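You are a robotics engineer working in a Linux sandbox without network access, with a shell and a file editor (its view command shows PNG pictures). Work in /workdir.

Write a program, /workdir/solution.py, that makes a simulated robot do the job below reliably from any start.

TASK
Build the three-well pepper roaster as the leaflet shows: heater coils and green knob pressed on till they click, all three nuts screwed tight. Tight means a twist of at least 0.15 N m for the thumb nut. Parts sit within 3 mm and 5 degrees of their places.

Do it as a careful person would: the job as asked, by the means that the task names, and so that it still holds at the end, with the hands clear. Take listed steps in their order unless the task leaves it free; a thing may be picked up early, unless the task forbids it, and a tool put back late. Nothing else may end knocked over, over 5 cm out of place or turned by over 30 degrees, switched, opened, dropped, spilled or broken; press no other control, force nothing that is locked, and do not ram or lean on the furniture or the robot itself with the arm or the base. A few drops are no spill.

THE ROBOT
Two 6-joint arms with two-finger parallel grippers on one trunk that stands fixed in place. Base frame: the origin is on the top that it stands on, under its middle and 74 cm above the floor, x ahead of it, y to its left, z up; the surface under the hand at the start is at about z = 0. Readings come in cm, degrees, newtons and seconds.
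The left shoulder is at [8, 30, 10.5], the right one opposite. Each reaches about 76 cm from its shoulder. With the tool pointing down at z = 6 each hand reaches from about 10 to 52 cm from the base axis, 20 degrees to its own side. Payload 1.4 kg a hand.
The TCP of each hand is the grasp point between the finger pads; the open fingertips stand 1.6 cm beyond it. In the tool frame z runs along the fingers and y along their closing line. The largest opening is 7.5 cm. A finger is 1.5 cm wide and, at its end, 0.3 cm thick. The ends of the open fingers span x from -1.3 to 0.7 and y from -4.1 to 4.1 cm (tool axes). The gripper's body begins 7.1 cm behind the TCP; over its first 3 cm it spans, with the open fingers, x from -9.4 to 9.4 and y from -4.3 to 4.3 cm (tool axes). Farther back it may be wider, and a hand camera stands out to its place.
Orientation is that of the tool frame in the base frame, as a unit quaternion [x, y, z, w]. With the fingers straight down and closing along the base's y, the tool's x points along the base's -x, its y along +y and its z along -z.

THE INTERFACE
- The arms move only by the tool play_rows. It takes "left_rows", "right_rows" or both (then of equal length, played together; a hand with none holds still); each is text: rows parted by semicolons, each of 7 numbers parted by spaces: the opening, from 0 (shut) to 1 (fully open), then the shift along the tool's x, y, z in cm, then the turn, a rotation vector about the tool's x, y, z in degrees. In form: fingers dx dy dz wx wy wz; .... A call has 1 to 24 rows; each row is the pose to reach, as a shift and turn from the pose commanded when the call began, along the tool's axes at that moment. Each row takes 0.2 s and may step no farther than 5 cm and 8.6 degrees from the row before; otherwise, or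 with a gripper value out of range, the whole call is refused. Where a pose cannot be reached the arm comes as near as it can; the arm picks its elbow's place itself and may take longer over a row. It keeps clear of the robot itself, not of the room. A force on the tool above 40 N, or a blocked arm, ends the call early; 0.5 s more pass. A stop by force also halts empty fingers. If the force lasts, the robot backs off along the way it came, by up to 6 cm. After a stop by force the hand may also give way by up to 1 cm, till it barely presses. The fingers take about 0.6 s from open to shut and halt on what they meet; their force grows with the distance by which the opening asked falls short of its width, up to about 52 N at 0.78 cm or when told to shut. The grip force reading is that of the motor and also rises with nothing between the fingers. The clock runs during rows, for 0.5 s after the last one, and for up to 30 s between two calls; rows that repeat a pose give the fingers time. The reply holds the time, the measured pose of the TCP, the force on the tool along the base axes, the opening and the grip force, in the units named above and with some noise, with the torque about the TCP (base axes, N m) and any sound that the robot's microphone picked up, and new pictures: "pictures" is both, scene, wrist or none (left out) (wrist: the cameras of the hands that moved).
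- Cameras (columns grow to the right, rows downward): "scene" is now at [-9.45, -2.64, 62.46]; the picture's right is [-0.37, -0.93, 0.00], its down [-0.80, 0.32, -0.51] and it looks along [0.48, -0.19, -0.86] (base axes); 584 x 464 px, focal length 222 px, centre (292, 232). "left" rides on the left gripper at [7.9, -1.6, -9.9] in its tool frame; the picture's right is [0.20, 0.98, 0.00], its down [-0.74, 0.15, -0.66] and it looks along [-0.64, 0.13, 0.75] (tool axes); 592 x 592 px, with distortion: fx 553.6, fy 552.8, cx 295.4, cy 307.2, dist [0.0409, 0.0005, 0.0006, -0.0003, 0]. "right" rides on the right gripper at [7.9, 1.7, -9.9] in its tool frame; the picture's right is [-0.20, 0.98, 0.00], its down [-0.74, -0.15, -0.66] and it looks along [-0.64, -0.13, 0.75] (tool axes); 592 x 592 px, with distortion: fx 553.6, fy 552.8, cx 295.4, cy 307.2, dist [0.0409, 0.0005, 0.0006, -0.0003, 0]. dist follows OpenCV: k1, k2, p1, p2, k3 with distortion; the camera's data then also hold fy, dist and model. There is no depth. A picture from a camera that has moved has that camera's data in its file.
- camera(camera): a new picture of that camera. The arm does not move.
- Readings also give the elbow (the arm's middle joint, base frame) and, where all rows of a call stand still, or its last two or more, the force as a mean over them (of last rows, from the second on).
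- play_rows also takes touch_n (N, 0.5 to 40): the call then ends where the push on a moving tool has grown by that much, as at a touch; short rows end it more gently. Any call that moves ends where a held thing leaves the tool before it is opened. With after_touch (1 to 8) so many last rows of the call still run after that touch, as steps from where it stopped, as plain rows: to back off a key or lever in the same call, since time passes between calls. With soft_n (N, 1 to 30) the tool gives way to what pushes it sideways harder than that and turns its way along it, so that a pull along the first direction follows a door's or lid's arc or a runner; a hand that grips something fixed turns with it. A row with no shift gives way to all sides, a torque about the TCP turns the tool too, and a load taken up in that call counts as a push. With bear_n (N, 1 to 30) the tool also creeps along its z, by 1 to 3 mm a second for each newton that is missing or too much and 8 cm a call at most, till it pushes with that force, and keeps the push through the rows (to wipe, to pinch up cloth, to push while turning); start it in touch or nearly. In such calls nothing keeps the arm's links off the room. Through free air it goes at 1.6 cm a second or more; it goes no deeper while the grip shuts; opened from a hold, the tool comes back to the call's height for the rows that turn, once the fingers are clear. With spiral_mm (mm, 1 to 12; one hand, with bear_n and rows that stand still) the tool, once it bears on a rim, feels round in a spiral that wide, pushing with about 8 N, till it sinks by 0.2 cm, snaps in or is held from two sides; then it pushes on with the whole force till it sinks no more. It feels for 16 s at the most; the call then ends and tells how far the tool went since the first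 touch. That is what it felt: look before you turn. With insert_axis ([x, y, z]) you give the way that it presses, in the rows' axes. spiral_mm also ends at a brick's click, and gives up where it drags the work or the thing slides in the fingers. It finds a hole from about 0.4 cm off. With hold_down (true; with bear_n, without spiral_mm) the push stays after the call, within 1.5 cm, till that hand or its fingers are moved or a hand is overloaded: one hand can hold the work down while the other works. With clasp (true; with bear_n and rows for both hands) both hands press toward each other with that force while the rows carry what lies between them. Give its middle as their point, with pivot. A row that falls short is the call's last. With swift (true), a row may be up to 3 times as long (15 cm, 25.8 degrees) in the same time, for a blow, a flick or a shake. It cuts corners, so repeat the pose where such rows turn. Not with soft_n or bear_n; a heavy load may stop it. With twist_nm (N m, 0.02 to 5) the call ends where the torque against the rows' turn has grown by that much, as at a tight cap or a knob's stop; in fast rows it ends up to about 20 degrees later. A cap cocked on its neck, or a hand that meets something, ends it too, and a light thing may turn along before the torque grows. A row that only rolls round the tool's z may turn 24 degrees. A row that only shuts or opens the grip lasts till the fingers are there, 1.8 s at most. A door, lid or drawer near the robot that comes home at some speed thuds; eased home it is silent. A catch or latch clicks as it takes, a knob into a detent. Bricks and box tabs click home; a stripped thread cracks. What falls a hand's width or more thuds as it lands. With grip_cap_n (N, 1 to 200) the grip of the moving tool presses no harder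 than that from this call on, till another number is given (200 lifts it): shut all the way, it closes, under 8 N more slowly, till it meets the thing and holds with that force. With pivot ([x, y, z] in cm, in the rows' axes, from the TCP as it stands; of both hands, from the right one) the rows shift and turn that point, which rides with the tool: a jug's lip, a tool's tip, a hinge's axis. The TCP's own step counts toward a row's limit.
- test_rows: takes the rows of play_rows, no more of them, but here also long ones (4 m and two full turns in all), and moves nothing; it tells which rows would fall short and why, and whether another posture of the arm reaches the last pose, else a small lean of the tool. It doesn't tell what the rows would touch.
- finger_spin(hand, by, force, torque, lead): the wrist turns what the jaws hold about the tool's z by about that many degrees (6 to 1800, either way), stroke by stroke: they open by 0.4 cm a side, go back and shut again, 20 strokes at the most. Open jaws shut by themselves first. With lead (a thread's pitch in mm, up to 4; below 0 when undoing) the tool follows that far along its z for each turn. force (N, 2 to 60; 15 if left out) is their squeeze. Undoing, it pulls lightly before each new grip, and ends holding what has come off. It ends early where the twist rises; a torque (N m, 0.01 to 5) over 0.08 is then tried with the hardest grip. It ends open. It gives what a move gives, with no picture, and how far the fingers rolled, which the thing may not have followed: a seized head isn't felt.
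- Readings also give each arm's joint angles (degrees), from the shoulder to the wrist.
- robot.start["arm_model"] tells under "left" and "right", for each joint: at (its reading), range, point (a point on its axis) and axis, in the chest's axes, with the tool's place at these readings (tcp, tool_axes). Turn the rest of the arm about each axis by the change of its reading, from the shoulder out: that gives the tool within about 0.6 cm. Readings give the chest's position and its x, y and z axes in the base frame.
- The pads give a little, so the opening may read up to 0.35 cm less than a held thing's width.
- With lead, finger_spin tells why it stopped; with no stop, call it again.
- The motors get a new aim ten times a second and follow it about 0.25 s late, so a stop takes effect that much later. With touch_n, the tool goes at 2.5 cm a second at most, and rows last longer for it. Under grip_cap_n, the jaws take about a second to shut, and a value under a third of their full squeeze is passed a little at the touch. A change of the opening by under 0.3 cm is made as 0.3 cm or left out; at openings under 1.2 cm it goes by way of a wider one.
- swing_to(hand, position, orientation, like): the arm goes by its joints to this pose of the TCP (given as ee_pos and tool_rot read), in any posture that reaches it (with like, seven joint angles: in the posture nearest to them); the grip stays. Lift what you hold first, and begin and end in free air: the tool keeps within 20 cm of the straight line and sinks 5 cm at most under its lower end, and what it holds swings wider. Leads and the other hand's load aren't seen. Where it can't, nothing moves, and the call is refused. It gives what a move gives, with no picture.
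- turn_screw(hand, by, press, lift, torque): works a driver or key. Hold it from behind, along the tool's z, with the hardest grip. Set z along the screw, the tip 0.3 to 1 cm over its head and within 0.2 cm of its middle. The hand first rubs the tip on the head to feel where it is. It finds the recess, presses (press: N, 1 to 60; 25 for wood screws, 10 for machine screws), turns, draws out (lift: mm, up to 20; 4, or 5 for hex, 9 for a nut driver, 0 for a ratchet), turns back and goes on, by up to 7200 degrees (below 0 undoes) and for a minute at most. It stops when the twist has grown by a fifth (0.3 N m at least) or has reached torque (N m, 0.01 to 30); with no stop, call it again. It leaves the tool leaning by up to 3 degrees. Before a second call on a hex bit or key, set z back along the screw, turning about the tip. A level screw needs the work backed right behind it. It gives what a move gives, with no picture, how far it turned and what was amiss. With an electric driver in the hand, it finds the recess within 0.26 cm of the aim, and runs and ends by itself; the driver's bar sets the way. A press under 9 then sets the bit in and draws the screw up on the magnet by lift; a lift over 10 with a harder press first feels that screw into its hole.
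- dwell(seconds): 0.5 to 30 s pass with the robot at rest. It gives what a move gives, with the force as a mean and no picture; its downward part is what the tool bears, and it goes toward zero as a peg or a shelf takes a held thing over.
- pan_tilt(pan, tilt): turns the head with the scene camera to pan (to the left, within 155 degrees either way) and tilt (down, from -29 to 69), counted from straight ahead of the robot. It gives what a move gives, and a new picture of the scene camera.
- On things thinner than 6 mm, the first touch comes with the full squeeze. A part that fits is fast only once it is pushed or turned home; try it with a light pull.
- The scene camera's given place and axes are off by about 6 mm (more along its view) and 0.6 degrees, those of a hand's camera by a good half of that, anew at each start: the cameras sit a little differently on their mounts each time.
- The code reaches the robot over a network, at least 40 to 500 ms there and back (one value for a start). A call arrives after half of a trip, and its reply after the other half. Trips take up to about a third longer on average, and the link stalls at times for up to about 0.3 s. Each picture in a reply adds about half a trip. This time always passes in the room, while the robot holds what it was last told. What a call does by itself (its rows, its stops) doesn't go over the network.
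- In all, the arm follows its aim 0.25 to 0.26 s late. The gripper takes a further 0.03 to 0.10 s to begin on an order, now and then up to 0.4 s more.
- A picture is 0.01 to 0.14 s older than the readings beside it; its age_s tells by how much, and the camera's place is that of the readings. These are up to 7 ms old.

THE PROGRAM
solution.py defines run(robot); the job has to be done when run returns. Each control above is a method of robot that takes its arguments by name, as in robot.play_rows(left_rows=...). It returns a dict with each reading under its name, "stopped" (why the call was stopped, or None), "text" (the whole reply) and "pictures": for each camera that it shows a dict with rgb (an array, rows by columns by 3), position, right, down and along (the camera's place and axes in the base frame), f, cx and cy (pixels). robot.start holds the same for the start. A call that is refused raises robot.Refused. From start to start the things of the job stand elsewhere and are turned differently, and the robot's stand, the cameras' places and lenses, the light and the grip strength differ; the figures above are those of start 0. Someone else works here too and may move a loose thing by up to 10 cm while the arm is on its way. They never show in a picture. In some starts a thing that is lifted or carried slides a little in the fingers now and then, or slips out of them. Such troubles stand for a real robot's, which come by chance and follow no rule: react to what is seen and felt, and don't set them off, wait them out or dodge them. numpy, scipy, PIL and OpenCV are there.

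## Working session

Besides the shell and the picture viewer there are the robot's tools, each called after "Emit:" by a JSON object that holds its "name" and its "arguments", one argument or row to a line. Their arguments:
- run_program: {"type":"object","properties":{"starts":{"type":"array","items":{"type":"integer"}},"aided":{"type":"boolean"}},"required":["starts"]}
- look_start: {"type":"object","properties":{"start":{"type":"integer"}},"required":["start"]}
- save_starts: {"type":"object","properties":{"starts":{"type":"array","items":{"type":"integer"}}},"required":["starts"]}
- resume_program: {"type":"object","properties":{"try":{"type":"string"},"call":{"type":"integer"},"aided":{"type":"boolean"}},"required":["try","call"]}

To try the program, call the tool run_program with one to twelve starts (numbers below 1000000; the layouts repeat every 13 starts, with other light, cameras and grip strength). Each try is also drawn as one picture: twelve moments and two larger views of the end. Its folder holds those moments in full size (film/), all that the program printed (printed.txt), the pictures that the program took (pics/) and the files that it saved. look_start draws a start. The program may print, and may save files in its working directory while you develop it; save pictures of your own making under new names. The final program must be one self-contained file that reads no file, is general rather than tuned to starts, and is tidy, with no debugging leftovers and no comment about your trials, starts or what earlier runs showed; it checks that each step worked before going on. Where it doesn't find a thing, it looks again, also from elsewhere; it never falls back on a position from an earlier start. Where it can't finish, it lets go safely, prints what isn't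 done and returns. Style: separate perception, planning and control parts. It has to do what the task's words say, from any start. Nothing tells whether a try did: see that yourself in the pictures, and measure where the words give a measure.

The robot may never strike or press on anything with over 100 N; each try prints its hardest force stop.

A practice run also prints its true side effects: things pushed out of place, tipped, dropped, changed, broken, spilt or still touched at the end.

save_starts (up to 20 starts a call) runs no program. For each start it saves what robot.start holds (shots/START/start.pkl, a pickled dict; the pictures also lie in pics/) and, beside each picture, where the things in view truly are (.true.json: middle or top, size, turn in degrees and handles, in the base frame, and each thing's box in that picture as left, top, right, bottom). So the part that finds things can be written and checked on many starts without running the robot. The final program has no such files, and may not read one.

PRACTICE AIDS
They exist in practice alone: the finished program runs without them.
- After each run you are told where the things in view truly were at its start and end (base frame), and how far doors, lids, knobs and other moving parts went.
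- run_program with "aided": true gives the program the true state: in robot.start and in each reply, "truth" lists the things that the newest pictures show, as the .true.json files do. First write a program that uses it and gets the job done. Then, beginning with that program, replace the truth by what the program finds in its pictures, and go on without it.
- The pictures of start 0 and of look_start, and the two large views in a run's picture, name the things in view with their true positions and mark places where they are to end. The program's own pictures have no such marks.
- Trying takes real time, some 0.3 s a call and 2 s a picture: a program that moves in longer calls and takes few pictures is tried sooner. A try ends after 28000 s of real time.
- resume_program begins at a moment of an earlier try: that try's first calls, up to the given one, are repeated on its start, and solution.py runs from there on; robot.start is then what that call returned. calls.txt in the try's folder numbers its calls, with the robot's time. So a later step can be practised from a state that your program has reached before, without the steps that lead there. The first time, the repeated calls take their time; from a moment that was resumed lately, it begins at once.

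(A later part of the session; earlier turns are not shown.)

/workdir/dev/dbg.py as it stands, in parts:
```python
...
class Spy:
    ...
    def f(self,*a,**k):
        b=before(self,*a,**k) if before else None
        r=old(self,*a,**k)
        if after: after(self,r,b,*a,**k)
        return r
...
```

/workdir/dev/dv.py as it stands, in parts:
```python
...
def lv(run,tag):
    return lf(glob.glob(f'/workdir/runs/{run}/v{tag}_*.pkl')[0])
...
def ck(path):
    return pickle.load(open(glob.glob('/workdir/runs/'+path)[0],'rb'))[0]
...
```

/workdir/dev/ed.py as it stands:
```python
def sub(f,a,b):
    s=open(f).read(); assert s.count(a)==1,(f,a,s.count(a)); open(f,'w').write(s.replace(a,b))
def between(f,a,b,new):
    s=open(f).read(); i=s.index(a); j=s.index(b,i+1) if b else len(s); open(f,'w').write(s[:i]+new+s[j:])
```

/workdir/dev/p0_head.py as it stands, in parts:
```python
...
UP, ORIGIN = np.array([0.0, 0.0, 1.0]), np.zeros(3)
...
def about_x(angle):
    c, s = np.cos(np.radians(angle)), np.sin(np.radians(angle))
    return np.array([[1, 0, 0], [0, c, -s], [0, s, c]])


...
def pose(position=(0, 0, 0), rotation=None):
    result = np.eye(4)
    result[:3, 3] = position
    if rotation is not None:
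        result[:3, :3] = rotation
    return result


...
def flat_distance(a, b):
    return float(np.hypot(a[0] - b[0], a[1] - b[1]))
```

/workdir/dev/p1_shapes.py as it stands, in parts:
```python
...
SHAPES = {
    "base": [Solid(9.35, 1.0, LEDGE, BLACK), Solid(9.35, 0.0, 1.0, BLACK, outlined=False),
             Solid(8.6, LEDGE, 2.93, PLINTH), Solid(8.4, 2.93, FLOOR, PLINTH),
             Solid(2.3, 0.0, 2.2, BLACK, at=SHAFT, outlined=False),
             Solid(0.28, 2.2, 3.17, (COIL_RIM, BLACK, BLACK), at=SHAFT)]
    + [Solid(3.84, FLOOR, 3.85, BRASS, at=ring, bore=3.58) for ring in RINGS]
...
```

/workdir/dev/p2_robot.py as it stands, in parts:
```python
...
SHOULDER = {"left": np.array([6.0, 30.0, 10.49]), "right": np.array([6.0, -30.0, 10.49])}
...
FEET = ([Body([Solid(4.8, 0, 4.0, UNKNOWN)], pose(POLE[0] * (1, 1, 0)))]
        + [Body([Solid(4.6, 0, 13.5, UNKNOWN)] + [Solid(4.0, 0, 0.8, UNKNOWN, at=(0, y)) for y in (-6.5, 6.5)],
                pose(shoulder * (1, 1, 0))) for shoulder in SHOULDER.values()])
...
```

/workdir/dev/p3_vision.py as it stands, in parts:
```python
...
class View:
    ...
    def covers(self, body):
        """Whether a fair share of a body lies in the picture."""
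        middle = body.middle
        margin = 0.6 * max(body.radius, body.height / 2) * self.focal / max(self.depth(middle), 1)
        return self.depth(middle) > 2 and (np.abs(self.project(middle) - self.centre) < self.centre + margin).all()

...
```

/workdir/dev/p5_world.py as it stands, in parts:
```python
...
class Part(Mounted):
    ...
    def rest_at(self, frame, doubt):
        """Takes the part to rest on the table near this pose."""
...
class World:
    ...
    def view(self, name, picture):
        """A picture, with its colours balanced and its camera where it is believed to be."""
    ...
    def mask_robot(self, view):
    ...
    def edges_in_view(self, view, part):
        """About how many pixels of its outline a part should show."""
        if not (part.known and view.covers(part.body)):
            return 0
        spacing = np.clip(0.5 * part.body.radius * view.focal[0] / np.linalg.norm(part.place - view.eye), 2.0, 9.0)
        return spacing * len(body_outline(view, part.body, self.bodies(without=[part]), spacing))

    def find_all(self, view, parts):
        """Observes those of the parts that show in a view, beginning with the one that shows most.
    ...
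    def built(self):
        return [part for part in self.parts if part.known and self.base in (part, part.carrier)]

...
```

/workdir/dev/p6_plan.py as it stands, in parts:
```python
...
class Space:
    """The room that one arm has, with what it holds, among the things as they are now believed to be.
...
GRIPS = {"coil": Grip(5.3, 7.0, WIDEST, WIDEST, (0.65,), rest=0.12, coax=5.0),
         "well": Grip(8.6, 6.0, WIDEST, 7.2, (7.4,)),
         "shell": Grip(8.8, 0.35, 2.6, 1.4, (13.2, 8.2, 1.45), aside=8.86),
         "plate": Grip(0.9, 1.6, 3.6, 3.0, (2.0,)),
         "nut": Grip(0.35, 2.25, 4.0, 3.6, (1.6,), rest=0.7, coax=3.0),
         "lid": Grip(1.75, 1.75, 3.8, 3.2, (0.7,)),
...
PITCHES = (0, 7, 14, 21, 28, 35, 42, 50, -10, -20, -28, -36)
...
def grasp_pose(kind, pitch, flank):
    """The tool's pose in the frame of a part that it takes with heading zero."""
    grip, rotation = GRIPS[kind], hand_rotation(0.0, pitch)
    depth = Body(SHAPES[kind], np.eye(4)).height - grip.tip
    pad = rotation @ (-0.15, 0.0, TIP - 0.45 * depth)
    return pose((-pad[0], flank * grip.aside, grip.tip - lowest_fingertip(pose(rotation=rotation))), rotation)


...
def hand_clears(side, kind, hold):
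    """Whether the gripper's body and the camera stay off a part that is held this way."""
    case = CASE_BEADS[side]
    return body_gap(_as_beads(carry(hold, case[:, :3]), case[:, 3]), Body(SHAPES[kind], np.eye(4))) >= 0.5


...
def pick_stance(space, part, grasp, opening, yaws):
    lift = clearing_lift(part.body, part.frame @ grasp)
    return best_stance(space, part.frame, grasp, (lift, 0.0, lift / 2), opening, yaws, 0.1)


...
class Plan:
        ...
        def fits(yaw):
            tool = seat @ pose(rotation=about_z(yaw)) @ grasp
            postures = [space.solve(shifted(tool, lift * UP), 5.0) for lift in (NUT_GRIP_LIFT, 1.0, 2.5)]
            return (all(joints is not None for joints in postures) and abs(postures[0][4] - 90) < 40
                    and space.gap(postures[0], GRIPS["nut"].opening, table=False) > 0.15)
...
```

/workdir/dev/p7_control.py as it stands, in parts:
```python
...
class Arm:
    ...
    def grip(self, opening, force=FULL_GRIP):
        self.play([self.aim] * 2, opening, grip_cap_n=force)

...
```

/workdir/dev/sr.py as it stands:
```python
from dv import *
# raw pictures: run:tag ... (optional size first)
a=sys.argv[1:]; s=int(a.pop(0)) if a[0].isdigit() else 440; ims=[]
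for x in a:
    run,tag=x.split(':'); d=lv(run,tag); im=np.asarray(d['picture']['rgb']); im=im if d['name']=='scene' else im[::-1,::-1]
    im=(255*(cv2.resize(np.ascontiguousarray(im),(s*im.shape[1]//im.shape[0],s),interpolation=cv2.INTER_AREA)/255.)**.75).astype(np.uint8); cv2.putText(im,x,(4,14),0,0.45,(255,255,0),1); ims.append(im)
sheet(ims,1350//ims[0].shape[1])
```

```bash
cd /workdir/runs; sed -n 1017,1200p 031_start20/log.txt | cut -c1-170 | grep -v "_\(left\|right\|scene\) \(base\|coil\|plate\|shell\|lid\|well\|knob\)" | grep -v "0\.0./.!" | head -40; echo == 22;  sed -n 905,1050p 031_start22/log.txt | cut -c1-170 | grep -v "_\(left\|right\|scene\) \(base\|coil\|plate\|shell\|lid\|well\|knob\)" | grep -v "0\.0./.!" | head -24; cd ../dev; python sr.py 440 031_start22:667 031_start22:670 031_start20:665
```

```text
CHECKPOINT trouble689 call 689 t 2161.3
     690_scene nut 0.93/22 [ 0.31 -0.2  -0.46  0.1   0.39 -0.  ]
     690_scene nut 0.93/21 [ 0.28 -0.11 -0.33 -0.17 -0.41  0.  ]
     691_scene nut 0.93/22 [ 0.29 -0.19 -0.42  0.13  0.3  -0.  ]
     691_scene nut 0.92/21 [ 0.26 -0.1  -0.31 -0.12 -0.3   0.  ]
     694_scene nut 0.90/24 [ 0.14 -0.09 -0.21 -0.27 -0.45 -0.  ]
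     694_scene nut 0.91/21 [ 0.39 -0.14 -0.46 -0.5  -0.64  0.  ]
  [698] look_at [ 43.  -33.    0.7] True ['nut']
  [699] look_at [ 13.  -41.    0.7] False ['nut']
  [701] look_at [ 23.  -55.    0.7] True ['nut']
  [705] look_at [ 13.  -31.    0.7] True ['nut']
     705_left nut 0.68/43 [ 0.04 -0.04 -0.04  0.19  0.14  0.01]
     705_left nut 0.43/29! [-0.1   0.1  -0.13  0.07 -0.   -1.87]
     705_left nut 0.81/54 [-0.1   0.15 -0.16  0.26 -0.06 -0.  ]
  [706] look_at [ 13.5  -31.36   0.65] False []
  [706] look_at [ 13.5  -31.36   0.65] False []
[706 t=2244] pick nut [ 13.5  -31.36] right pitch -36 yaw -48 roll 0 merit 2.1 1.2
  [708 t=2252] right hand out of reach, approached as far as the arm can: row 18 (row 18: the arm would meet the robot's body; short by 0.7 cm and 3.0 degrees)
     709_right nut 0.84/70 [-0.1   0.1  -0.01  0.02  0.22 -0.  ]
  [710 t=2255] right hand out of reach, approached as far as the arm can: row 7 (row 7: the arm would meet the robot's body; short by 0.6 cm and 3.0 degrees)
    [711] ease right miss 0.37 [ 0.23 -0.08  0.21  0.42 -0.7   0.52] F [-1.2 -0.7  1.5]
    [712] ease right miss 0.32 [ 0.15  1.19  0.18 -1.42  0.27  0.03] F [-0.5 -0.5  0. ]
    [713] ease right miss 0.12 [-0.04  0.44  0.1  -0.58 -0.05 -0.11] F [ 0.4  0.6 -0.2]
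     714_right nut 0.75/80 [-0.06 -0.03 -0.05 -0.06  0.05  0.04]
    [715] ease right miss 0.14 [ 0.33  0.17 -0.34  0.06  0.14  0.  ] F [ 1.4 -1.6 -0.2]
     716_right nut 0.69/81 [-0.02  0.02 -0.02 -0.08  0.03  0.  ]
     719_right nut 0.88/79 [ 0.   -0.02 -0.03 -0.35 -0.34  0.  ]
  [719] picked gap 2.14 [ 0.11 -0.01  0.09 -0.26 -0.16  0.38]
     722_right nut 0.52/22 [ 0.01  0.01 -0.02 -0.04  0.05 -0.01]
     722_right nut 0.72/34 [ 0.03 -0.02  0.03  0.05 -0.02  0.01]
     722_right nut 0.91/81 [ 0.01 -0.01  0.   -0.08 -0.04  0.  ]
    [723] ease right miss 0.31 [ 0.33  0.59 -0.17  0.61 -0.52  0.35] F [-0.2  0.4 -0.7]
    [724] ease right miss 0.04 [-0.13 -0.14  0.15 -0.09 -0.06 -0.09] F [ 0.2 -0.2 -1.3]
     725_right nut 0.41/6! [ 0.    0.    0.   -0.05 -0.01  0.  ]
     725_right nut 0.89/77 [-0.   -0.01 -0.   -0.11  0.1  -0.  ]
    [726] ease right miss 0.02 [ 0.01 -0.04  0.02 -0.05 -0.03  0.  ] F [-0.3 -0.9 -0.9]
     727_right nut 0.83/72 [-0.01 -0.01  0.   -0.07  0.14 -0.  ]
    [728] ease right miss 0.10 [ 0.19  0.1  -0.32  0.33 -0.    0.1 ] F [-0.4 -1.5 -0.3]
    [729] ease right miss 0.11 [-0.11 -0.11 -0.3   0.28  0.03  0.19] F [0.3 1.1 0.3]
   [729] sink nut gate 1.6 True from [-0.01  0.01  1.97] to [ 0.01 -0.08  0.77 -0.01 -0.01 -0.27] 
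== 22
CHECKPOINT trouble670 call 670 t 1888.1
     677_scene nut 0.79/25 [-0.16 -0.21 -0.57 -0.58  0.36 -0.45]
  [680] look_at [ 14.45 -44.92   1.1 ] True []
     680_right nut 0.82/67 [-0.29 -0.51  0.01  0.1  -0.1  -0.01]
  [680] identify nut True [ 14.18 -45.42   0.65] tilt 0 axis -132 
[680 t=1935] pick nut [ 14.18 -45.42] right pitch 21 yaw -86 roll 0 merit 2.7 1.8
     683_right nut 0.73/74 [ 0.   -0.01  0.08 -0.1  -0.11 -0.01]
    [684] ease right miss 0.10 [-0.3  -0.13 -0.13  0.2  -0.08 -0.36] F [-0.5  0.5  0.2]
     685_right nut 0.76/89 [ 0.06 -0.01  0.03  0.03 -0.04  0.01]
    [686] ease right miss 0.09 [-0.24  0.44  0.09 -0.27 -0.07 -0.11] F [ 0.8 -1.3  0.3]
     687_right nut 0.71/90 [ 0.02 -0.02  0.02  0.16 -0.04  0.  ]
     690_right nut 0.87/69 [-0.   -0.01  0.02  0.45  0.02 -0.  ]
  [690] picked gap 2.18 [-0.08 -0.   -0.16 -0.04  0.03 -0.11]
     693_right nut 0.77/47 [-0.   -0.   -0.01  0.05 -0.21 -0.  ]
    [694] ease right miss 0.20 [-0.05 -0.06  0.5  -0.18  0.36  0.01] F [ 1.3 -0.2 -0.7]
    [695] ease right miss 0.11 [-0.13  0.14 -0.3   0.06 -0.08  0.  ] F [-2.5 -0.6 -1.7]
     696_right nut 0.79/55 [ 0.01 -0.   -0.01  0.03 -0.1  -0.  ]
    [697] ease right miss 0.06 [ 0.11 -0.19  0.24 -0.1   0.22  0.23] F [-0.6 -0.1 -0.6]
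    [698] ease right miss 0.07 [-0.13  0.07 -0.09 -0.01 -0.04 -0.14] F [-0.2 -0.5 -1.1]
    [699] ease right miss 0.06 [ 0.11  0.06 -0.11  0.01  0.06  0.15] F [-0.7  1.  -2.4]
    [700] ease right miss 0.06 [ 0.11  0.12 -0.02  0.11  0.07  0.14] F [ 0.1  0.4 -0.7]
     701_right nut 0.78/54 [ 0.    0.   -0.    0.03 -0.11 -0.  ]
    [702] ease right miss 0.11 [ 0.12  0.04 -0.2  -0.02 -0.01 -0.21] F [-1.7  0.  -2.3]
    [703] ease right miss 0.11 [ 0.08  0.06 -0.02 -0.21 -0.05 -0.35] F [ 0.6  0.4 -1. ]
```

View /tmp/m1.png

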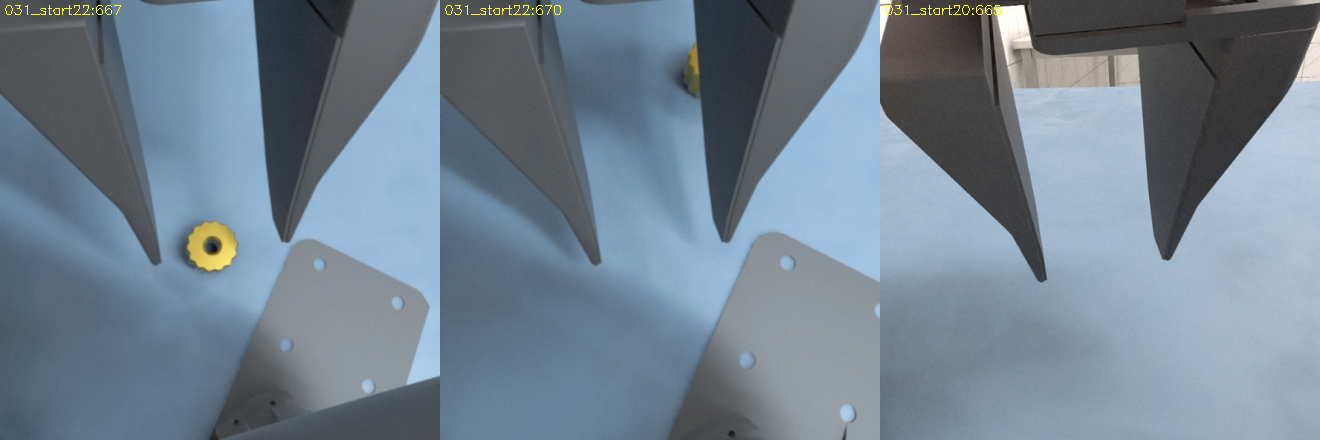

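```bash
cd /workdir/dev && cp -r . /tmp/dev_bak_1200 2>/dev/null; python - <<'E'
from ed import *
sub('p5_world.py',"        if not (part.known and view.covers(part.body)):","        if not (part.known and (part in self.built() or view.covers(part.body))):")
E
cat > t20.py <<'E'
from dv import *
for a in sys.argv[1:]:
    run,tag=a.split(':'); d=lv(run,tag); W=d['world']; v=W.view(d['name'],d['picture']); W.mask_robot(v)
    t=time.time(); fits=W.find_all(v,[p for p in W.built()])
    print(a,[(p.kind,round(f.share,2),int(f.count),f.good) for p,f in fits.items()],'%.1fs'%(time.time()-t))
E
python t20.py 031_start14:903 031_start17:957 031_start17:968 031_start19:857 031_start24:874 031_start24:885; cd ../runs; for s in 19 24 23; do grep -n -B7 -m1 "CHECKPOINT trouble" 031_start$s/log.txt | cut -c1-150; done
```

```text
031_start14:903 [('shell', np.float64(0.83), 289, np.True_), ('plate', np.float64(0.76), 83, np.True_), ('base', np.float64(0.09), 3, np.False_)] 0.7s
031_start17:957 [('shell', np.float64(0.8), 324, np.True_), ('plate', np.float64(0.5), 60, np.True_), ('base', np.float64(0.12), 4, np.False_)] 0.6s
031_start17:968 [('shell', np.float64(0.8), 341, np.True_), ('plate', np.float64(0.58), 67, np.True_), ('base', np.float64(0.16), 6, np.False_)] 0.6s
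031_start19:857 [('shell', np.float64(0.79), 246, np.True_), ('plate', np.float64(0.83), 95, np.True_), ('base', np.float64(0.09), 2, np.False_)] 0.6s
031_start24:874 [('shell', np.float64(0.75), 265, np.True_), ('plate', np.float64(0.63), 94, np.True_), ('base', np.float64(0.15), 6, np.False_)] 0.3s
031_start24:885 [('shell', np.float64(0.76), 291, np.True_), ('plate', np.float64(0.53), 69, np.True_), ('base', np.float64(0.15), 6, np.False_)] 0.7s
367-     200_scene knob 0.95/51 [ 0.35 -0.11 -0.9  -0.35 -0.76  0.  ]
368-     200_scene nut 0.76/32 [ 0.92 -0.82 -1.61 -0.49 -0.49  0.  ]
369-[200 t=674] pick well [46.04  9.48] right pitch 35 yaw 43 roll 0 merit 2.3 1.6
370-     202_right well 0.00/0! [0. 0. 0. 0. 0. 0.]
371-  [202] lose well [46.04  9.48 -0.  ]
372-  [202 t=682] recover [(7.5, [45.9, 9.2, 15.8])]
373-the well is not where it was
374:CHECKPOINT trouble202 call 202 t 682.2
237-     118_scene nut 0.71/24 [ 1.23 -0.76 -2.39 -0.15 -0.32  0.  ]
238-     118_scene nut 0.68/23 [ 1.34 -0.5  -2.43 -0.11 -0.41  0.  ]
239-[118 t=343] pick well [41.58 30.8 ] left pitch 21 yaw -17 roll 0 merit 2.7 2.0
240-     120_left well 0.02/4! [ 0.01 -0.01  0.01 -0.01 -0.02 -0.01]
241-  [120] lose well [41.58 30.8  -0.  ]
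242-  [120 t=354] recover [(7.49, [41.4, 30.9, 16.5])]
243-the well is not where it was
244:CHECKPOINT trouble120 call 120 t 354.4
129-[54 t=184] pick coil [33.21 11.18] right pitch 21 yaw 60 roll 0 merit 2.6 2.0
130-     057_right coil 0.85/315 [-0.58  1.58  0.63  2.95 -1.2  -0.51]
131-     057_right well 0.90/147 [ 0.01  0.07 -0.05 -0.06  0.28  0.17]
132-     057_right well 0.00/0! [0. 0. 0. 0. 0. 0.]
133-  [57] lose well [42.93  8.41 -0.  ]
134-  [57 t=192] recover [(7.5, [33.5, 9.0, 11.7])]
135-something beside the coil has been moved
136:CHECKPOINT trouble57 call 57 t 191.9
```

```bash
cd /workdir/dev && cat p6_plan.py
```

```text
# ======================================================================================
# Planning: free space, routes and viewpoints. Joint angles here are the true ones.
# ======================================================================================
FAR_ENOUGH, TRAVEL_GAP, SLANT, LEAST_ROOM, HARDEST_PRESS = 4.0, 2.5, 8.0, 2.5, 42.0
JOINT_WEIGHTS = np.array([1.0, 1.0, 1.0, 0.6, 0.6, 0.4])


class Trouble(Exception):
    """A step cannot go on as planned."""


def _skin(block, spacing):
    """Points on the sides and ends of a block."""
    rings = [ring for low, high in zip(block, block[1:]) for ring in
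             np.linspace(low, high, 2 + int(np.linalg.norm(high - low, axis=1).max() / spacing))[:-1]] + [block[-1]]
    lines = [(ring[k], ring[k - 1]) for ring in rings for k in range(4)]
    lines += [((ring[0] + ring[3]) / 2, (ring[1] + ring[2]) / 2) for ring in (block[0], block[-1])]
    return np.vstack([np.linspace(start, end, 1 + int(np.linalg.norm(end - start) / spacing), endpoint=False)
                      for start, end in lines])


def _beads(capsules):
    """Capsules as strings of spheres, in rows of x, y, z and radius."""
    return np.vstack([np.linspace(np.r_[start, radius], np.r_[end, radius], 2 + int(np.linalg.norm(end - start) / radius))
                      for start, end, radius in capsules])


def _as_beads(points, radius):
    return np.c_[points, np.broadcast_to(radius, len(points))]


_FINGER_SKIN = np.vstack([_skin(corners(FINGER[:4]), 0.6), _skin(corners(FINGER[3:]), 1.1)])
FINGER_BEADS = _as_beads(_FINGER_SKIN, 0.035 * (TIP - _FINGER_SKIN[:, 2]))
CASE_BEADS = {side: np.vstack([_as_beads(_skin(block, 1.3), margin) for block, margin in zip(hand_blocks(side, 0)[2:], (0.4, 1.2))])
              for side in SHOULDER}


def hand_beads(side, gap):
    one = FINGER_BEADS + (0, gap / 2, 0, 0)
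    return np.vstack([CASE_BEADS[side], one, one * (1, -1, 1, 1)])


def body_beads(body):
    beads = []
    for solid in body.solids:
        angles = np.linspace(0, 2 * np.pi, 6 + int(5 * solid.radius), endpoint=False)
        for height in np.linspace(solid.foot, solid.top, 2 + int((solid.top - solid.foot) / 3)):
            beads.append(np.c_[solid.x + solid.radius * np.cos(angles), solid.y + solid.radius * np.sin(angles),
                               np.full(len(angles), height)])
    return _as_beads(carry(body.frame, np.vstack(beads)), 0.0)


def body_gap(beads, body):
    """The least distance between spheres and a body, up to FAR_ENOUGH."""
    local = (beads[:, :3] - body.place) @ body.frame[:3, :3]
    reach = FAR_ENOUGH + beads[:, 3]
    near = (local[:, 2] < body.height + reach) & (np.hypot(local[:, 0], local[:, 1]) < body.radius + reach)
    if not near.any():
        return FAR_ENOUGH
    (x, y, z), radii, least = local[near].T, beads[near, 3], FAR_ENOUGH
    for solid in body.solids:
        aside = np.hypot(x - solid.x, y - solid.y) - solid.radius
        for hole_x, hole_y, radius in solid.holes:
            aside = np.maximum(aside, radius - np.hypot(x - hole_x, y - hole_y))
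        above = np.maximum(solid.foot - z, z - solid.top)
        distance = np.where((aside > 0) & (above > 0), np.hypot(aside, above), np.maximum(aside, above))
        least = min(least, (distance - radii).min())
    return least


class Space:
    """The room that one arm has, with what it holds, among the things as they are now believed to be.

    With `alone`, the other arm is taken to be parked. Below `floor` there may be things that are not known.
    """

    def __init__(self, world, side, load=None, ignore=(), alone=False, floor=0.0):
        self.side, self.floor, hand = side, floor, world.hands[side]
        self.footing, self.errors, self.here = hand.footing, hand.errors(hand.joints), hand.true_joints
        self.bodies = world.bodies(without=[load, *ignore]) + FEET
        self.load = np.zeros((0, 4)) if load is None else body_beads(Body(SHAPES[load.kind], load.relative))
        other = OTHER[side]
        joints = PARKED[other] if alone else world.hands[other].true_joints
        gripper = [(*carry(tool_pose(other, joints), [(x, 0, -7), (0, 0, -1)]), 4.5) for x in (-7, 7)]
        self.robot = np.vstack([_beads([POLE]), _beads(arm_capsules(other, joints) + gripper) + (0, 0, 0, 1.8)])
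        self.back, self.left, self.right = world.bounds
        self.beside_leaflet = ndimage.distance_transform_edt(np.pad(world.beside_leaflet, 1))[1:-1] - 2.0

    def tool_at(self, joints):
        return self.footing @ tool_pose(self.side, joints)

    def room(self, joints):
        return -90.0 if joints is None else joint_room(joints - self.errors)

    def solve(self, tool, room=LEAST_ROOM):
        joints = joints_for(self.side, inverse(self.footing) @ tool)
        return joints if self.room(joints) >= room else None

    def can_press(self, joints, point):
        """Whether the soft arm can be commanded far enough beyond a posture to press its hardest at a point."""
        aim = joints + bearing_down(self.side, joints, HARDEST_PRESS, point)
        return self.room(aim) >= 0 and guard_gap(self.side, aim - self.errors) >= 0.6

    def gap(self, joints, opening, table=True):
        """The least distance of arm, hand and load from anything else. Without `table`, fingers may go near that."""
        tool, capsules = self.tool_at(joints), arm_capsules(self.side, joints)
        held = np.vstack([hand_beads(self.side, opening), self.load])
        held[:, :3] = carry(tool, held[:, :3])
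        upper, lower = _beads(capsules[:2]), _beads(capsules[2:])
        beads = np.vstack([lower, held])
        x, y, z, radii = beads.T
        beside = np.interp(y, BACK_ROW, self.beside_leaflet)
        leaflet = np.max([0.88 * (self.back + 0.52 * z - x), z - 28, np.where(beside > 0, beside, -99.0)], axis=0)
        walls = np.min([leaflet, 72 - x, self.left - y, y - self.right], axis=0)
        over_table = (z - radii)[:None if table else len(lower) + len(CASE_BEADS[self.side])]
        least = min(FAR_ENOUGH, (walls - radii).min(), over_table.min() - self.floor,
                    2 * guard_gap(self.side, joints - self.errors) - 1.0)
        coarse = np.vstack([upper, lower, held[::12] + (0, 0, 0, 1.0)])
        least = min(least, (cdist(coarse[:, :3], self.robot[:, :3]) - coarse[:, 3:] - self.robot[:, 3]).min() - 1.0)
        low, high = (beads[:, :3] - radii[:, None]).min(0), (beads[:, :3] + radii[:, None]).max(0)
        for body in self.bodies:
            reach = max(body.radius, body.height) + FAR_ENOUGH
            if (body.place > low - reach).all() and (body.place < high + reach).all():
                least = min(least, body_gap(beads, body))
        return least

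    def raised(self, joints, height):
        """A posture with the TCP above its present place, leaning and drawn in no more than the arm needs."""
        tool = self.tool_at(joints)
        if tool[2, 3] >= height:
            return joints
        out = unit((tool[:3, 3] - SHOULDER[self.side]) * (1, 1, 0))
        changes = [(pull, pitch) for pull in (0, 2, 5, 9, 14, -3, -7, -12) for pitch in range(0, 66, 3)]
        for pull, pitch in sorted(changes, key=lambda change: 4 * abs(change[0]) + change[1]):
            found = self.solve(pose(np.r_[tool[:2, 3], height] - pull * out, turn(pitch * np.cross(out, UP)) @ tool[:3, :3]))
            if found is not None:
                return found
        return joints

    def ascent(self, joints, height, slant=0.0):
        """Postures on the way up to a height. With `slant`, the hand first backs off so far along its fingers."""
        steps, tool = [joints], self.tool_at(joints)
        if slant and tool[2, 3] < height:
            backing = (self.solve(tool @ pose(-share * slant * UP), 0.0) for share in (0.25, 0.5, 0.75, 1.0))
            steps += takewhile(lambda found: found is not None, backing)
        start = self.tool_at(steps[-1])[2, 3]
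        for level in np.linspace(start, height, 2 + int(max(height - start, 0) / 3.5))[1:]:
            steps.append(self.raised(steps[-1], level))
        return steps

    def escape(self, height, opening):
        """The way up to a height: upright, unless backing off along the fingers keeps clearer of things."""
        paths = [self.dense(self.ascent(self.here, height, slant)) for slant in (0.0, SLANT)]
        crowding = [sum(np.exp(-2 * self.gap(joints, opening)) for joints in path) for path in paths]
        return paths[int(crowding[1] < 0.7 * crowding[0] - 0.3)]

    def stride(self, start, end):
        """The length of a move, with turns counted as the way that they take the hand's corners."""
        motion = inverse(self.tool_at(start)) @ self.tool_at(end)
        return max(np.linalg.norm(motion[:3, 3]), 0.55 * np.linalg.norm(turn_vector(motion[:3, :3])),
                   0.45 * np.abs(end - start).max())

    def dense(self, stops):
        return np.vstack([np.linspace(start, end, 1 + int(self.stride(start, end) / 1.5), endpoint=False)
                          for start, end in zip(stops, stops[1:])] + [stops[-1]])

    def _slack(self, path, opening, needed):
        """The gaps along a path, or None where one is less than needed."""
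        gaps = np.zeros(len(path))
        for index in np.argsort(np.arange(len(path)) % 4, kind="stable"):
            gaps[index] = self.gap(path[index], opening)
            if gaps[index] < needed(path[index]):
                return None
        return gaps

    def _plain_paths(self, start, goal, slants):
        """The straight way, and those over the top at rising heights, at last with the arm drawn in."""
        lowest = min(self.tool_at(joints)[2, 3] for joints in (start, goal))
        tops = [0.0] + [top for top in (8, 12, 16, 20, 24, 28, 33, 39) if top > lowest]
        for folded, top, slant in product((False, True), tops, product(*slants)):
            up, down = self.ascent(start, top, slant[0]), self.ascent(goal, top, slant[1])[::-1]
            between = [np.r_[end[0], PARKED[self.side][1:5], end[5]] for end in (up[-1], down[0])] if folded else []
            yield self.dense(up + between + down)

    def _winding_path(self, start, goal, clear):
        """Grows a tree of clear steps from each end till the two meet, and straightens the way through them."""
        chance, trees = np.random.default_rng(0), [[[start]], [[goal]]]

        def grow(tree, target, most):
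            branch = min(tree, key=lambda stops: np.linalg.norm((stops[-1] - target) * JOINT_WEIGHTS))
            steps = list(takewhile(clear, self.dense([branch[-1], target])[1:most]))
            tree += [branch + [steps[-1]]] if steps else []
            return branch + steps[-1:]

        for count in range(300):
            one, other = trees[count % 2], trees[1 - count % 2]
            target = one[chance.integers(len(one))][-1] + chance.normal(0, chance.choice((5, 20)), 6) / JOINT_WEIGHTS
            half = grow(one, np.clip(target, JOINT_LOW + 8, JOINT_HIGH - 8), 8)
            rest = grow(other, half[-1], None)
            if np.allclose(half[-1], rest[-1]):
                stops = (half + rest[-2::-1])[::-1 if count % 2 else 1]
                for index in range(len(stops) - 2, 0, -1):
                    if all(map(clear, self.dense([stops[index - 1], stops[index + 1]]))):
                        del stops[index]
                return self.dense(stops)
        raise Trouble(f"the {self.side} arm has no clear way")

    def route(self, goal, opening):
        """A clear path to these joint angles, and the gaps along it. Near its ends it may come as close as they do."""
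        ends = [(self.tool_at(joints)[:3, 3], self.gap(joints, opening)) for joints in (self.here, goal)]

        def needed(joints):
            place = self.tool_at(joints)[:3, 3]
            return min(wanted, *(min(0.7 * gap, gap) - 0.15 + 0.2 * np.linalg.norm(place - end) for end, gap in ends))

        slants = [(0.0, SLANT) if gap < 1.5 else (0.0,) for _, gap in ends]
        margins = (TRAVEL_GAP, 1.6, 1.0, 0.6)
        for wanted, paths in zip(margins, tee(self._plain_paths(self.here, goal, slants), len(margins))):
            for path in paths:
                gaps = self._slack(path, opening, needed)
                if gaps is not None:
                    return path, gaps
        wanted = 1.0
        path = self._winding_path(self.here, goal, lambda joints: self.gap(joints, opening) >= needed(joints))
        return path, np.array([self.gap(joints, opening) for joints in path])

    def viewpoints(self, target, distance, elevations, azimuths):
        """Postures from which the hand's camera sees a point, the handiest first."""
        found, mount = [], inverse(CAMERA_MOUNT[self.side])
        for elevation in elevations:
            for azimuth in azimuths:
                camera = about_z(azimuth) @ about_y(-90 - elevation)
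                for roll in range(0, 360, 30):
                    frame = pose(target - distance * camera[:, 2], camera @ about_z(roll) @ about_x(-9))
                    joints = self.solve(frame @ mount, 6.0)
                    if joints is not None and abs(joints[4] - 90) < 60:
                        found.append(joints)
        for joints in sorted(found, key=lambda joints: np.linalg.norm((joints - self.here) * JOINT_WEIGHTS)):
            if self.gap(joints, WIDEST) >= TRAVEL_GAP + 0.5:
                yield joints


# ======================================================================================
# Planning: where the parts go, and how to hold them
# ======================================================================================
class Grip:
    """How a kind of part is handled.

    tip: height of the fingertips on the part; width: what lies between them; aside: a wall pinch's way from the axis;
    opening, release: the gap before taking it and after; gates: heights over its seat at which it enters a guide;
    rest: the height to which it sinks without being pressed or turned; coax: the push that may help it into a guide.
    """

    def __init__(self, tip, width, opening, release, gates, rest=0.0, aside=0.0, coax=0.0):
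        self.tip, self.width, self.opening, self.release = tip, width, opening, release
        self.gates, self.rest, self.aside, self.coax = gates, rest, aside, coax


GRIPS = {"coil": Grip(5.3, 7.0, WIDEST, WIDEST, (0.65,), rest=0.12, coax=5.0),
         "well": Grip(8.6, 6.0, WIDEST, 7.2, (7.4,)),
         "shell": Grip(8.8, 0.35, 2.6, 1.4, (13.2, 8.2, 1.45), aside=8.86),
         "plate": Grip(0.9, 1.6, 3.6, 3.0, (2.0,)),
         "nut": Grip(0.35, 2.25, 4.0, 3.6, (1.6,), rest=0.7, coax=3.0),
         "lid": Grip(1.75, 1.75, 3.8, 3.2, (0.7,)),
         "knob": Grip(0.45, 2.6, 4.4, 3.2, (0.95,), rest=0.3, coax=6.0)}
SEATS = {"coil": [ring + FLOOR * UP for ring in RINGS], "well": [ring + FLOOR * UP for ring in RINGS],
         "shell": [LEDGE * UP], "plate": [13.6 * UP], "nut": [rod + 14.0 * UP for rod in RODS],
         "lid": [ring + 13.7 * UP for ring in RINGS], "knob": [SHAFT + 2.3 * UP]}
HOVER, NUT_GRIP_LIFT, THREAD_PITCH, BEST_MERIT = 1.0, 0.25, 0.1, 2.8
PITCHES = (0, 7, 14, 21, 28, 35, 42, 50, -10, -20, -28, -36)


def lowest_fingertip(tool):
    return carry(tool, corners(FINGER[:2]))[..., 2].min()


def grasp_pose(kind, pitch, flank):
    """The tool's pose in the frame of a part that it takes with heading zero."""
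    grip, rotation = GRIPS[kind], hand_rotation(0.0, pitch)
    depth = Body(SHAPES[kind], np.eye(4)).height - grip.tip
    pad = rotation @ (-0.15, 0.0, TIP - 0.45 * depth)
    return pose((-pad[0], flank * grip.aside, grip.tip - lowest_fingertip(pose(rotation=rotation))), rotation)


def clearing_lift(body, tool):
    """How far the open hand rises from a pose to be clear of a body."""
    return body.levels[1] - lowest_fingertip(tool) + HOVER


def hand_clears(side, kind, hold):
    """Whether the gripper's body and the camera stay off a part that is held this way."""
    case = CASE_BEADS[side]
    return body_gap(_as_beads(carry(hold, case[:, :3]), case[:, 3]), Body(SHAPES[kind], np.eye(4))) >= 0.5


class Stance:
    """A way to stand at a part or a seat: the part's yaw in the frame of that place, and how good it is."""

    def __init__(self, yaw, merit):
        self.yaw, self.merit = yaw, merit


def comfort(gap):
    return np.sqrt(gap) if gap > 0.1 else 3.2 * gap


def best_stance(space, frame, grasp, lifts, opening, yaws, least_gap):
    """Of the yaws of a grasp about a frame's axis, the one with the most room at the lifts (highest first), or None."""
    reachable = []
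    for yaw in yaws:
        tool, postures = frame @ pose(rotation=about_z(yaw)) @ grasp, []
        for lift in lifts:
            postures.append(space.solve(shifted(tool, lift * UP), LEAST_ROOM if least_gap > 0 else 1.0))
            if postures[-1] is None:
                break
        else:
            room = min(space.room(joints) for joints in postures)
            twisted = max(abs(joints[4] - 90) + 0.25 * abs(joints[5]) for joints in postures)
            reachable.append((0.08 * min(room, 12.0) - 0.006 * twisted, yaw, postures))
    best = None
    for ease, yaw, postures in sorted(reachable, key=lambda found: -found[0]):
        gaps = []
        for joints in postures:
            gaps.append(min(space.gap(joints, opening, table=False), 1.5))
            merit = ease + comfort(min(gaps)) + 0.5 * comfort(gaps[0])
            if gaps[-1] < least_gap or (best is not None and merit <= best.merit):
                break
        else:
            best = Stance(yaw, merit)
    return best


def pick_stance(space, part, grasp, opening, yaws):
    lift = clearing_lift(part.body, part.frame @ grasp)
    return best_stance(space, part.frame, grasp, (lift, 0.0, lift / 2), opening, yaws, 0.1)


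def seat_stance(space, kind, seat, grasp, turned=0.0, least_gap=0.05):
    """`turned` is the yaw of the grasp on a part that has to sit the right way round."""
    grip = GRIPS[kind]
    top = max(grip.gates[0] + HOVER + 0.5, clearing_lift(Body(SHAPES[kind], seat), seat @ grasp))
    yaws = turned + np.arange(0, 360, PERIOD.get(kind, 2 if kind == "knob" else 6))
    if kind in PRESSED:
        postures = [space.solve(seat @ pose(rotation=about_z(yaw)) @ grasp) for yaw in yaws]
        yaws = [yaw for yaw, joints in zip(yaws, postures)
                if joints is not None and space.can_press(joints, seat[:3, 3])]
    bottom = NUT_GRIP_LIFT if kind == "nut" else 0.0
    return best_stance(space, seat, grasp, [top, *np.arange(bottom, top - 1, 2.0)], grip.release, yaws,
                       least_gap - 0.45 * (kind == "knob"))


class Plan:
    """Which arm takes a part, the tool's pose on the part, and how good the stances for taking and setting down are.

    `width` is what will lie between the fingers, and `opening` their gap before that.
    """

    def __init__(self, side, pitch, hold, width, opening, taking, merit):
        self.side, self.pitch, self.hold, self.width, self.opening = side, pitch, hold, width, opening
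        self.taking, self.merit = taking, merit


def plan_transfer(world, part, seat):
    """The best plan for bringing a part to a seat, or None. Grasps that have failed on it are shunned.

    A nut that is hard to get at may be taken with the hand leaning sideways: it squares itself between the pads.
    """
    grip, best = GRIPS[part.kind], None
    spaces = [Space(world, side, None, [part], alone=True) for side in SHOULDER]
    leans = list(product(PITCHES, [0])) + (list(product((-20, -28), (-16, 16))) if part.kind == "nut" else [])
    for (pitch, roll), space, flank in product(leans, spaces, (-1, 1) if grip.aside else (0,)):
        cost = 0.022 * abs(pitch) + 0.02 * abs(roll) + 0.25 * part.failed_grasps.count((space.side, pitch))
        cost += 0.04 * max(pitch - 30, 0) * (part.kind in PRESSED)
        grasp = grasp_pose(part.kind, pitch, flank)
        outdone = best is not None and (BEST_MERIT - cost < best.merit or (roll and best.taking > 2))
        if outdone or not hand_clears(space.side, part.kind, grasp):
            continue
        leaning = pose((0.7 + 0.032 * abs(roll)) * UP, about_x(roll)) @ pose(-0.7 * UP) @ grasp
        for yaws in [[yaw] for yaw in range(0, 360, 6)] if part.kind in PERIOD else [range(0, 360, 6)]:
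            pick = pick_stance(space, part, leaning, grip.opening, yaws)
            stance = pick and seat_stance(space, part.kind, seat, grasp, pick.yaw)
            if stance:
                merit = 0.7 * min(pick.merit, stance.merit) + 0.3 * stance.merit - cost
                if best is None or merit > best.merit:
                    hold = pose(rotation=about_z(pick.yaw)) @ leaning
                    best = Plan(space.side, pitch, hold, grip.width, grip.opening, pick.merit, merit)
    return best


def plan_turning(spaces, seat):
    """The arm and grasp that turn a nut on this seat farthest in a stroke, with the stroke's first and last yaw."""
    found = []
    for space, pitch in product(spaces, PITCHES[1:6]):
        grasp = grasp_pose("nut", pitch, 0)

        def fits(yaw):
            tool = seat @ pose(rotation=about_z(yaw)) @ grasp
            postures = [space.solve(shifted(tool, lift * UP), 5.0) for lift in (NUT_GRIP_LIFT, 1.0, 2.5)]
            return (all(joints is not None for joints in postures) and abs(postures[0][4] - 90) < 40
                    and space.gap(postures[0], GRIPS["nut"].opening, table=False) > 0.15)
        stance = seat_stance(space, "nut", seat, grasp)
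        if stance:
            first, last = (stance.yaw + step * len(list(takewhile(fits, stance.yaw + step * np.arange(1, 30))))
                           for step in (3.0, -3.0))
            found.append((first - last - 1.5 * pitch, space.side, grasp, first, last))
    if not found:
        raise Trouble("no arm can turn the nut")
    return max(found, key=lambda choice: choice[0])[1:]


def free_spots(world, part):
    """A few places on the table where a part can be stood, spread over the best reach of the arms."""
    places, body, spots = table_grid(2.0).reshape(-1, 3), part.body, []
    places = places[world.free_for(part, places, 3.5) & world.within_bounds(places, body.radius + 3, 14)]
    for place in sorted(places, key=lambda place: abs(flat_distance(np.abs(place), SHOULDER["left"]) - 30) + 0.15 * abs(place[1])):
        if len(spots) < 12 and all(flat_distance(place, spot) > 7 for spot in spots + part.awkward_places):
            spots.append(place)
    return [pose(spot) for spot in spots]


# A fallen part is held at one of these heights on its axis, and falls upright when it is let go within this tilt.
WAISTS = {"coil": (5.8, 3.7, 1.6), "well": (9.2, 7.4, 5.0, 2.0), "nut": (0.7,), "lid": (0.95,), "knob": (0.7,)}
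STEADY = {"coil": 15, "well": 12, "nut": 35, "lid": 65, "knob": 35}
ON_ITS_SIDE = 2.0


def off_table(tool):
    return shifted(tool, max(0.3 - lowest_fingertip(tool), 0.0) * UP)


def plan_setting_down(space, kind, hold, opening, spots, to_beat=-9.0):
    """The merit and the tool's pose for putting a part down, or None.

    It is stood upright if the hold allows that. Else it is laid across the arm's reach, from where it is easy to right.
    """
    steady, best = STEADY.get(kind, 0), None
    tilts = [(0, 0.0)] + [(sign * share * steady, 0.5 * share) for share in (0.5, 1) for sign in (-1, 1) if steady]
    tilts += [(sign * (tilt + more), ON_ITS_SIDE + (tilt + more) / 500)
              for tilt in FALLEN.get(kind, ())[:1] for more in (0, 25) for sign in (-1, 1)]
    square = pose(rotation=about_z(90 - bearing(hold[:3, 1]))) @ hold
    for (tilt, cost), spot in product(tilts, spots):
        if BEST_MERIT - cost < to_beat + 0.2:
            break
        grasp = off_table(resting(kind, tilt) @ square)
        lift = clearing_lift(Body(SHAPES[kind], resting(kind, tilt)), grasp) + 1.0
        outward = bearing(spot[:3, 3] - SHOULDER[space.side]) + 180 * (tilt < 0)
        yaws = [yaw for yaw in range(0, 360, 12) if abs(tilt) < 90 or 65 < abs(wrapped(yaw - outward)) < 135]
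        stance = best_stance(space, spot, grasp, (0.0, lift, lift / 2), opening, yaws, 0.3)
        if stance and stance.merit - cost > to_beat:
            to_beat = stance.merit - cost
            best = to_beat, spot @ pose(rotation=about_z(stance.yaw)) @ grasp
    return best


def holds_across(part):
    """The pitches and the tool's poses on a fallen part at which the fingers close on the level, across its axis."""
    pad = np.array([-0.2, 0.0, TIP - min(0.6 * part.body.radius, 1.2)])
    headings = bearing(part.frame[:3, 2]) + np.arange(0, 360, 180 if lean(part.frame) < 160 else 20)
    for waist, heading, pitch in product(WAISTS[part.kind], headings, range(-42, 57, 7)):
        rotation = hand_rotation(heading, pitch)
        yield pitch, inverse(part.frame) @ off_table(pose(carry(part.frame, waist * UP) - rotation @ pad, rotation))


def plan_righting(world, part):
    """The best plan for standing a fallen part up. Failing that, for laying it on its side with more room. Or None."""
    width, spots, choices, best = 2 * part.body.radius, free_spots(world, part), [], None
    opening = min(width + 1.8, WIDEST)
    for space in (Space(world, side, None, [part], alone=True) for side in SHOULDER):
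        for pitch, hold in holds_across(part):
            pick = hand_clears(space.side, part.kind, hold) and pick_stance(space, part, hold, opening, [0])
            if pick:
                cost = 0.006 * abs(pitch) + 0.25 * part.failed_grasps.count((space.side, pitch))
                choices.append((0.5 * pick.merit - cost, space, pitch, hold))
    for taking, space, pitch, hold in sorted(choices, key=lambda choice: -choice[0]):
        found = plan_setting_down(space, part.kind, hold, opening, spots, -9.0 if best is None else best.merit - taking)
        if found:
            best = Plan(space.side, pitch, hold, width, opening, taking, taking + found[0])
    return best


def plan_shifting(world, part):
    """A plan for taking a part only to put it down elsewhere, or None."""
    if part.fallen:
        return plan_righting(world, part)
    return next(filter(None, (plan_transfer(world, part, spot) for spot in free_spots(world, part)[:6])), None)


def next_transfer(world, kind):
    """Pairs the loose parts of a kind with the free seats. Gives the next pair, with its plan if there is one.

    A hard seat comes early, while there is room round it, and a part that is hard to take comes late, likewise.
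    """
    parts = [part for part in world.parts if part.kind == kind and part.known]
    free = [seat for seat in SEATS[kind] if not any(part.seated and part.seat is seat for part in parts)]
    loose = [part for part in parts if not part.seated and not part.fallen]
    loose = [part for part in loose if part.carrier is world.base][:1] or loose
    plans = [[plan_transfer(world, part, world.base.frame @ pose(seat))
              if part.carrier is None or part.seat is seat else None for seat in free] for part in loose]
    merits = np.array([[-9.0 if plan is None else plan.merit for plan in row] for row in plans])
    rows = np.arange(len(loose))
    pairing = min(permutations(range(len(free)), len(loose)), key=lambda order: np.exp(-2 * merits[rows, order]).sum())
    chosen = [(part, free[column], row[column]) for part, row, column in zip(loose, plans, pairing)]
    return min(chosen, key=lambda pair: np.inf if pair[2] is None else pair[2].merit + 5 * max(2.4 - pair[2].taking, 0))
```

```bash
cd /workdir/dev; ls ../runs/031_start24 | grep -v "^v\|^ck" ; tail -5 ../runs/031_start24/calls.txt | cut -c1-300
```

```text
calls.txt
film
film.png
log.txt
pics
plays.pkl
printed.txt
solution.py
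932 2589.8 s play_rows
933 2594.3 s play_rows
934 2599.2 s play_rows
935 2600.9 s play_rows
936 2601.1 s camera
```

```bash
cd /workdir/dev && cat > t21.py <<'E'
from dv import *
# where on an empty table can each kind be taken at all?
job=ck('031_start24/ck_survey.pkl'); W=job.world
print('bounds',W.bounds)
for p in W.parts: p.known=False
ys=np.arange(-62,56,4.0)
for kind in sys.argv[1:]:
    part=[p for p in W.parts if p.kind==kind][0]; grip=GRIPS[kind]; print(kind,'y from -62 by 4')
    for x in (10,12,14,17,20,24,30,36,42,46,49,52):
        row=''
        for y in ys:
            part.suspect=False; part.rest_at(pose((x,y,0)),0.1)
            r=SHAPES[kind][0].radius
            if min(flat_distance((x,y),f.place) for f in FEET)<4.7+r: row+='#'; continue
            spaces=[Space(W,s,None,[part],alone=True) for s in SHOULDER]; ok='.'
            leans=list(product(PITCHES,[0]))+(list(product((-20,-28),(-16,16))) if kind=='nut' else [])
            for (pitch,roll),sp,fl in product(leans,spaces,(-1,1) if grip.aside else (0,)):
                g=grasp_pose(kind,pitch,fl)
                if not hand_clears(sp.side,kind,g): continue
                g=pose((0.7+0.032*abs(roll))*UP,about_x(roll))@pose(-0.7*UP)@g
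                if pick_stance(sp,part,g,grip.opening,range(0,360,6)): ok='o'; break
            row+=ok
        print('%3d'%x,row)
E
(python t21.py nut knob lid > /tmp/a.txt &  python t21.py coil well > /tmp/b.txt; wait); cat /tmp/a.txt /tmp/b.txt
```

```text
bounds (47.0, np.float64(63.984240752759185), -75.0)
nut y from -62 by 4
 10 oooooo.###.oooooooooo.###.oooo
 12 ooooooo..oooooooooooooo..ooooo
 14 oooooooooooooooooooooooooooooo
 17 oooooooooooooooooooooooooooooo
 20 oooooooooooooooooooooooooooooo
 24 oooooooooooooooooooooooooooooo
 30 oooooooooooooooooooooooooooooo
 36 oooooooooooooooooooooooooooooo
 42 oooooooooooooooooooooooooooooo
 46 oooooooooooooooooooooooooooooo
 49 .....oooooooo...........ooooo.
 52 .....oooooooo...........ooooo.
knob y from -62 by 4
 10 oooooo.###.oooooooooo.###.oooo
 12 ooooooo..oooooooooooooo..ooooo
 14 oooooooooooooooooooooooooooooo
 17 oooooooooooooooooooooooooooooo
 20 oooooooooooooooooooooooooooooo
 24 oooooooooooooooooooooooooooooo
 30 oooooooooooooooooooooooooooooo
 36 oooooooooooooooooooooooooooooo
 42 oooooooooooooooooooooooooooooo
 46 oooooooooooooooooooooooooooooo
 49 .....oooooooo............oooo.
 52 .....oooooooo............oooo.
lid y from -62 by 4
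 10 oooooo.###.oooooooooo.###.oooo
 12 ooooooo###oooooooooooo###ooooo
 14 oooooooooooooooooooooooooooooo
 17 oooooooooooooooooooooooooooooo
 20 oooooooooooooooooooooooooooooo
 24 oooooooooooooooooooooooooooooo
 30 oooooooooooooooooooooooooooooo
 36 oooooooooooooooooooooooooooooo
 42 oooooooooooooooooooooooooooooo
 46 oooooooooooooooooooooooooooooo
 49 ....oooooooooo..........oooooo
 52 .....oooooooo............oooo.
bounds (47.0, np.float64(63.984240752759185), -75.0)
coil y from -62 by 4
 10 oooooo.###.oooooooooo.###.oooo
 12 oooooo.###oooooooooooo###ooooo
 14 oooooooo#oooooooooooooo#oooooo
 17 oooooooooooooooooooooooooooooo
 20 oooooooooooooooooooooooooooooo
 24 oooooooooooooooooooooooooooooo
 30 oooooooooooooooooooooooooooooo
 36 oooooooooooooooooooooooooooooo
 42 oooooooooooooooooooooooooooooo
 46 oooooooooooooooooooooooooooooo
 49 oooooooooooooooooooooooooooooo
 52 ....oooooooooo..........oooooo
well y from -62 by 4
 10 ooooooo###oooooooooooo###ooooo
 12 ooooooo###oooooooooooo###ooooo
 14 oooooooo.oooooooooooooo.oooooo
 17 oooooooooooooooooooooooooooooo
 20 oooooooooooooooooooooooooooooo
 24 oooooooooooooooooooooooooooooo
 30 oooooooooooooooooooooooooooooo
 36 oooooooooooooooooooooooooooooo
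 42 oooooooooooooooooooooooooooooo
 46 oooooooooooooooooooooooooooooo
 49 oooooooooooooooooooooooooooooo
 52 ....oooooooooo..........oooooo
```

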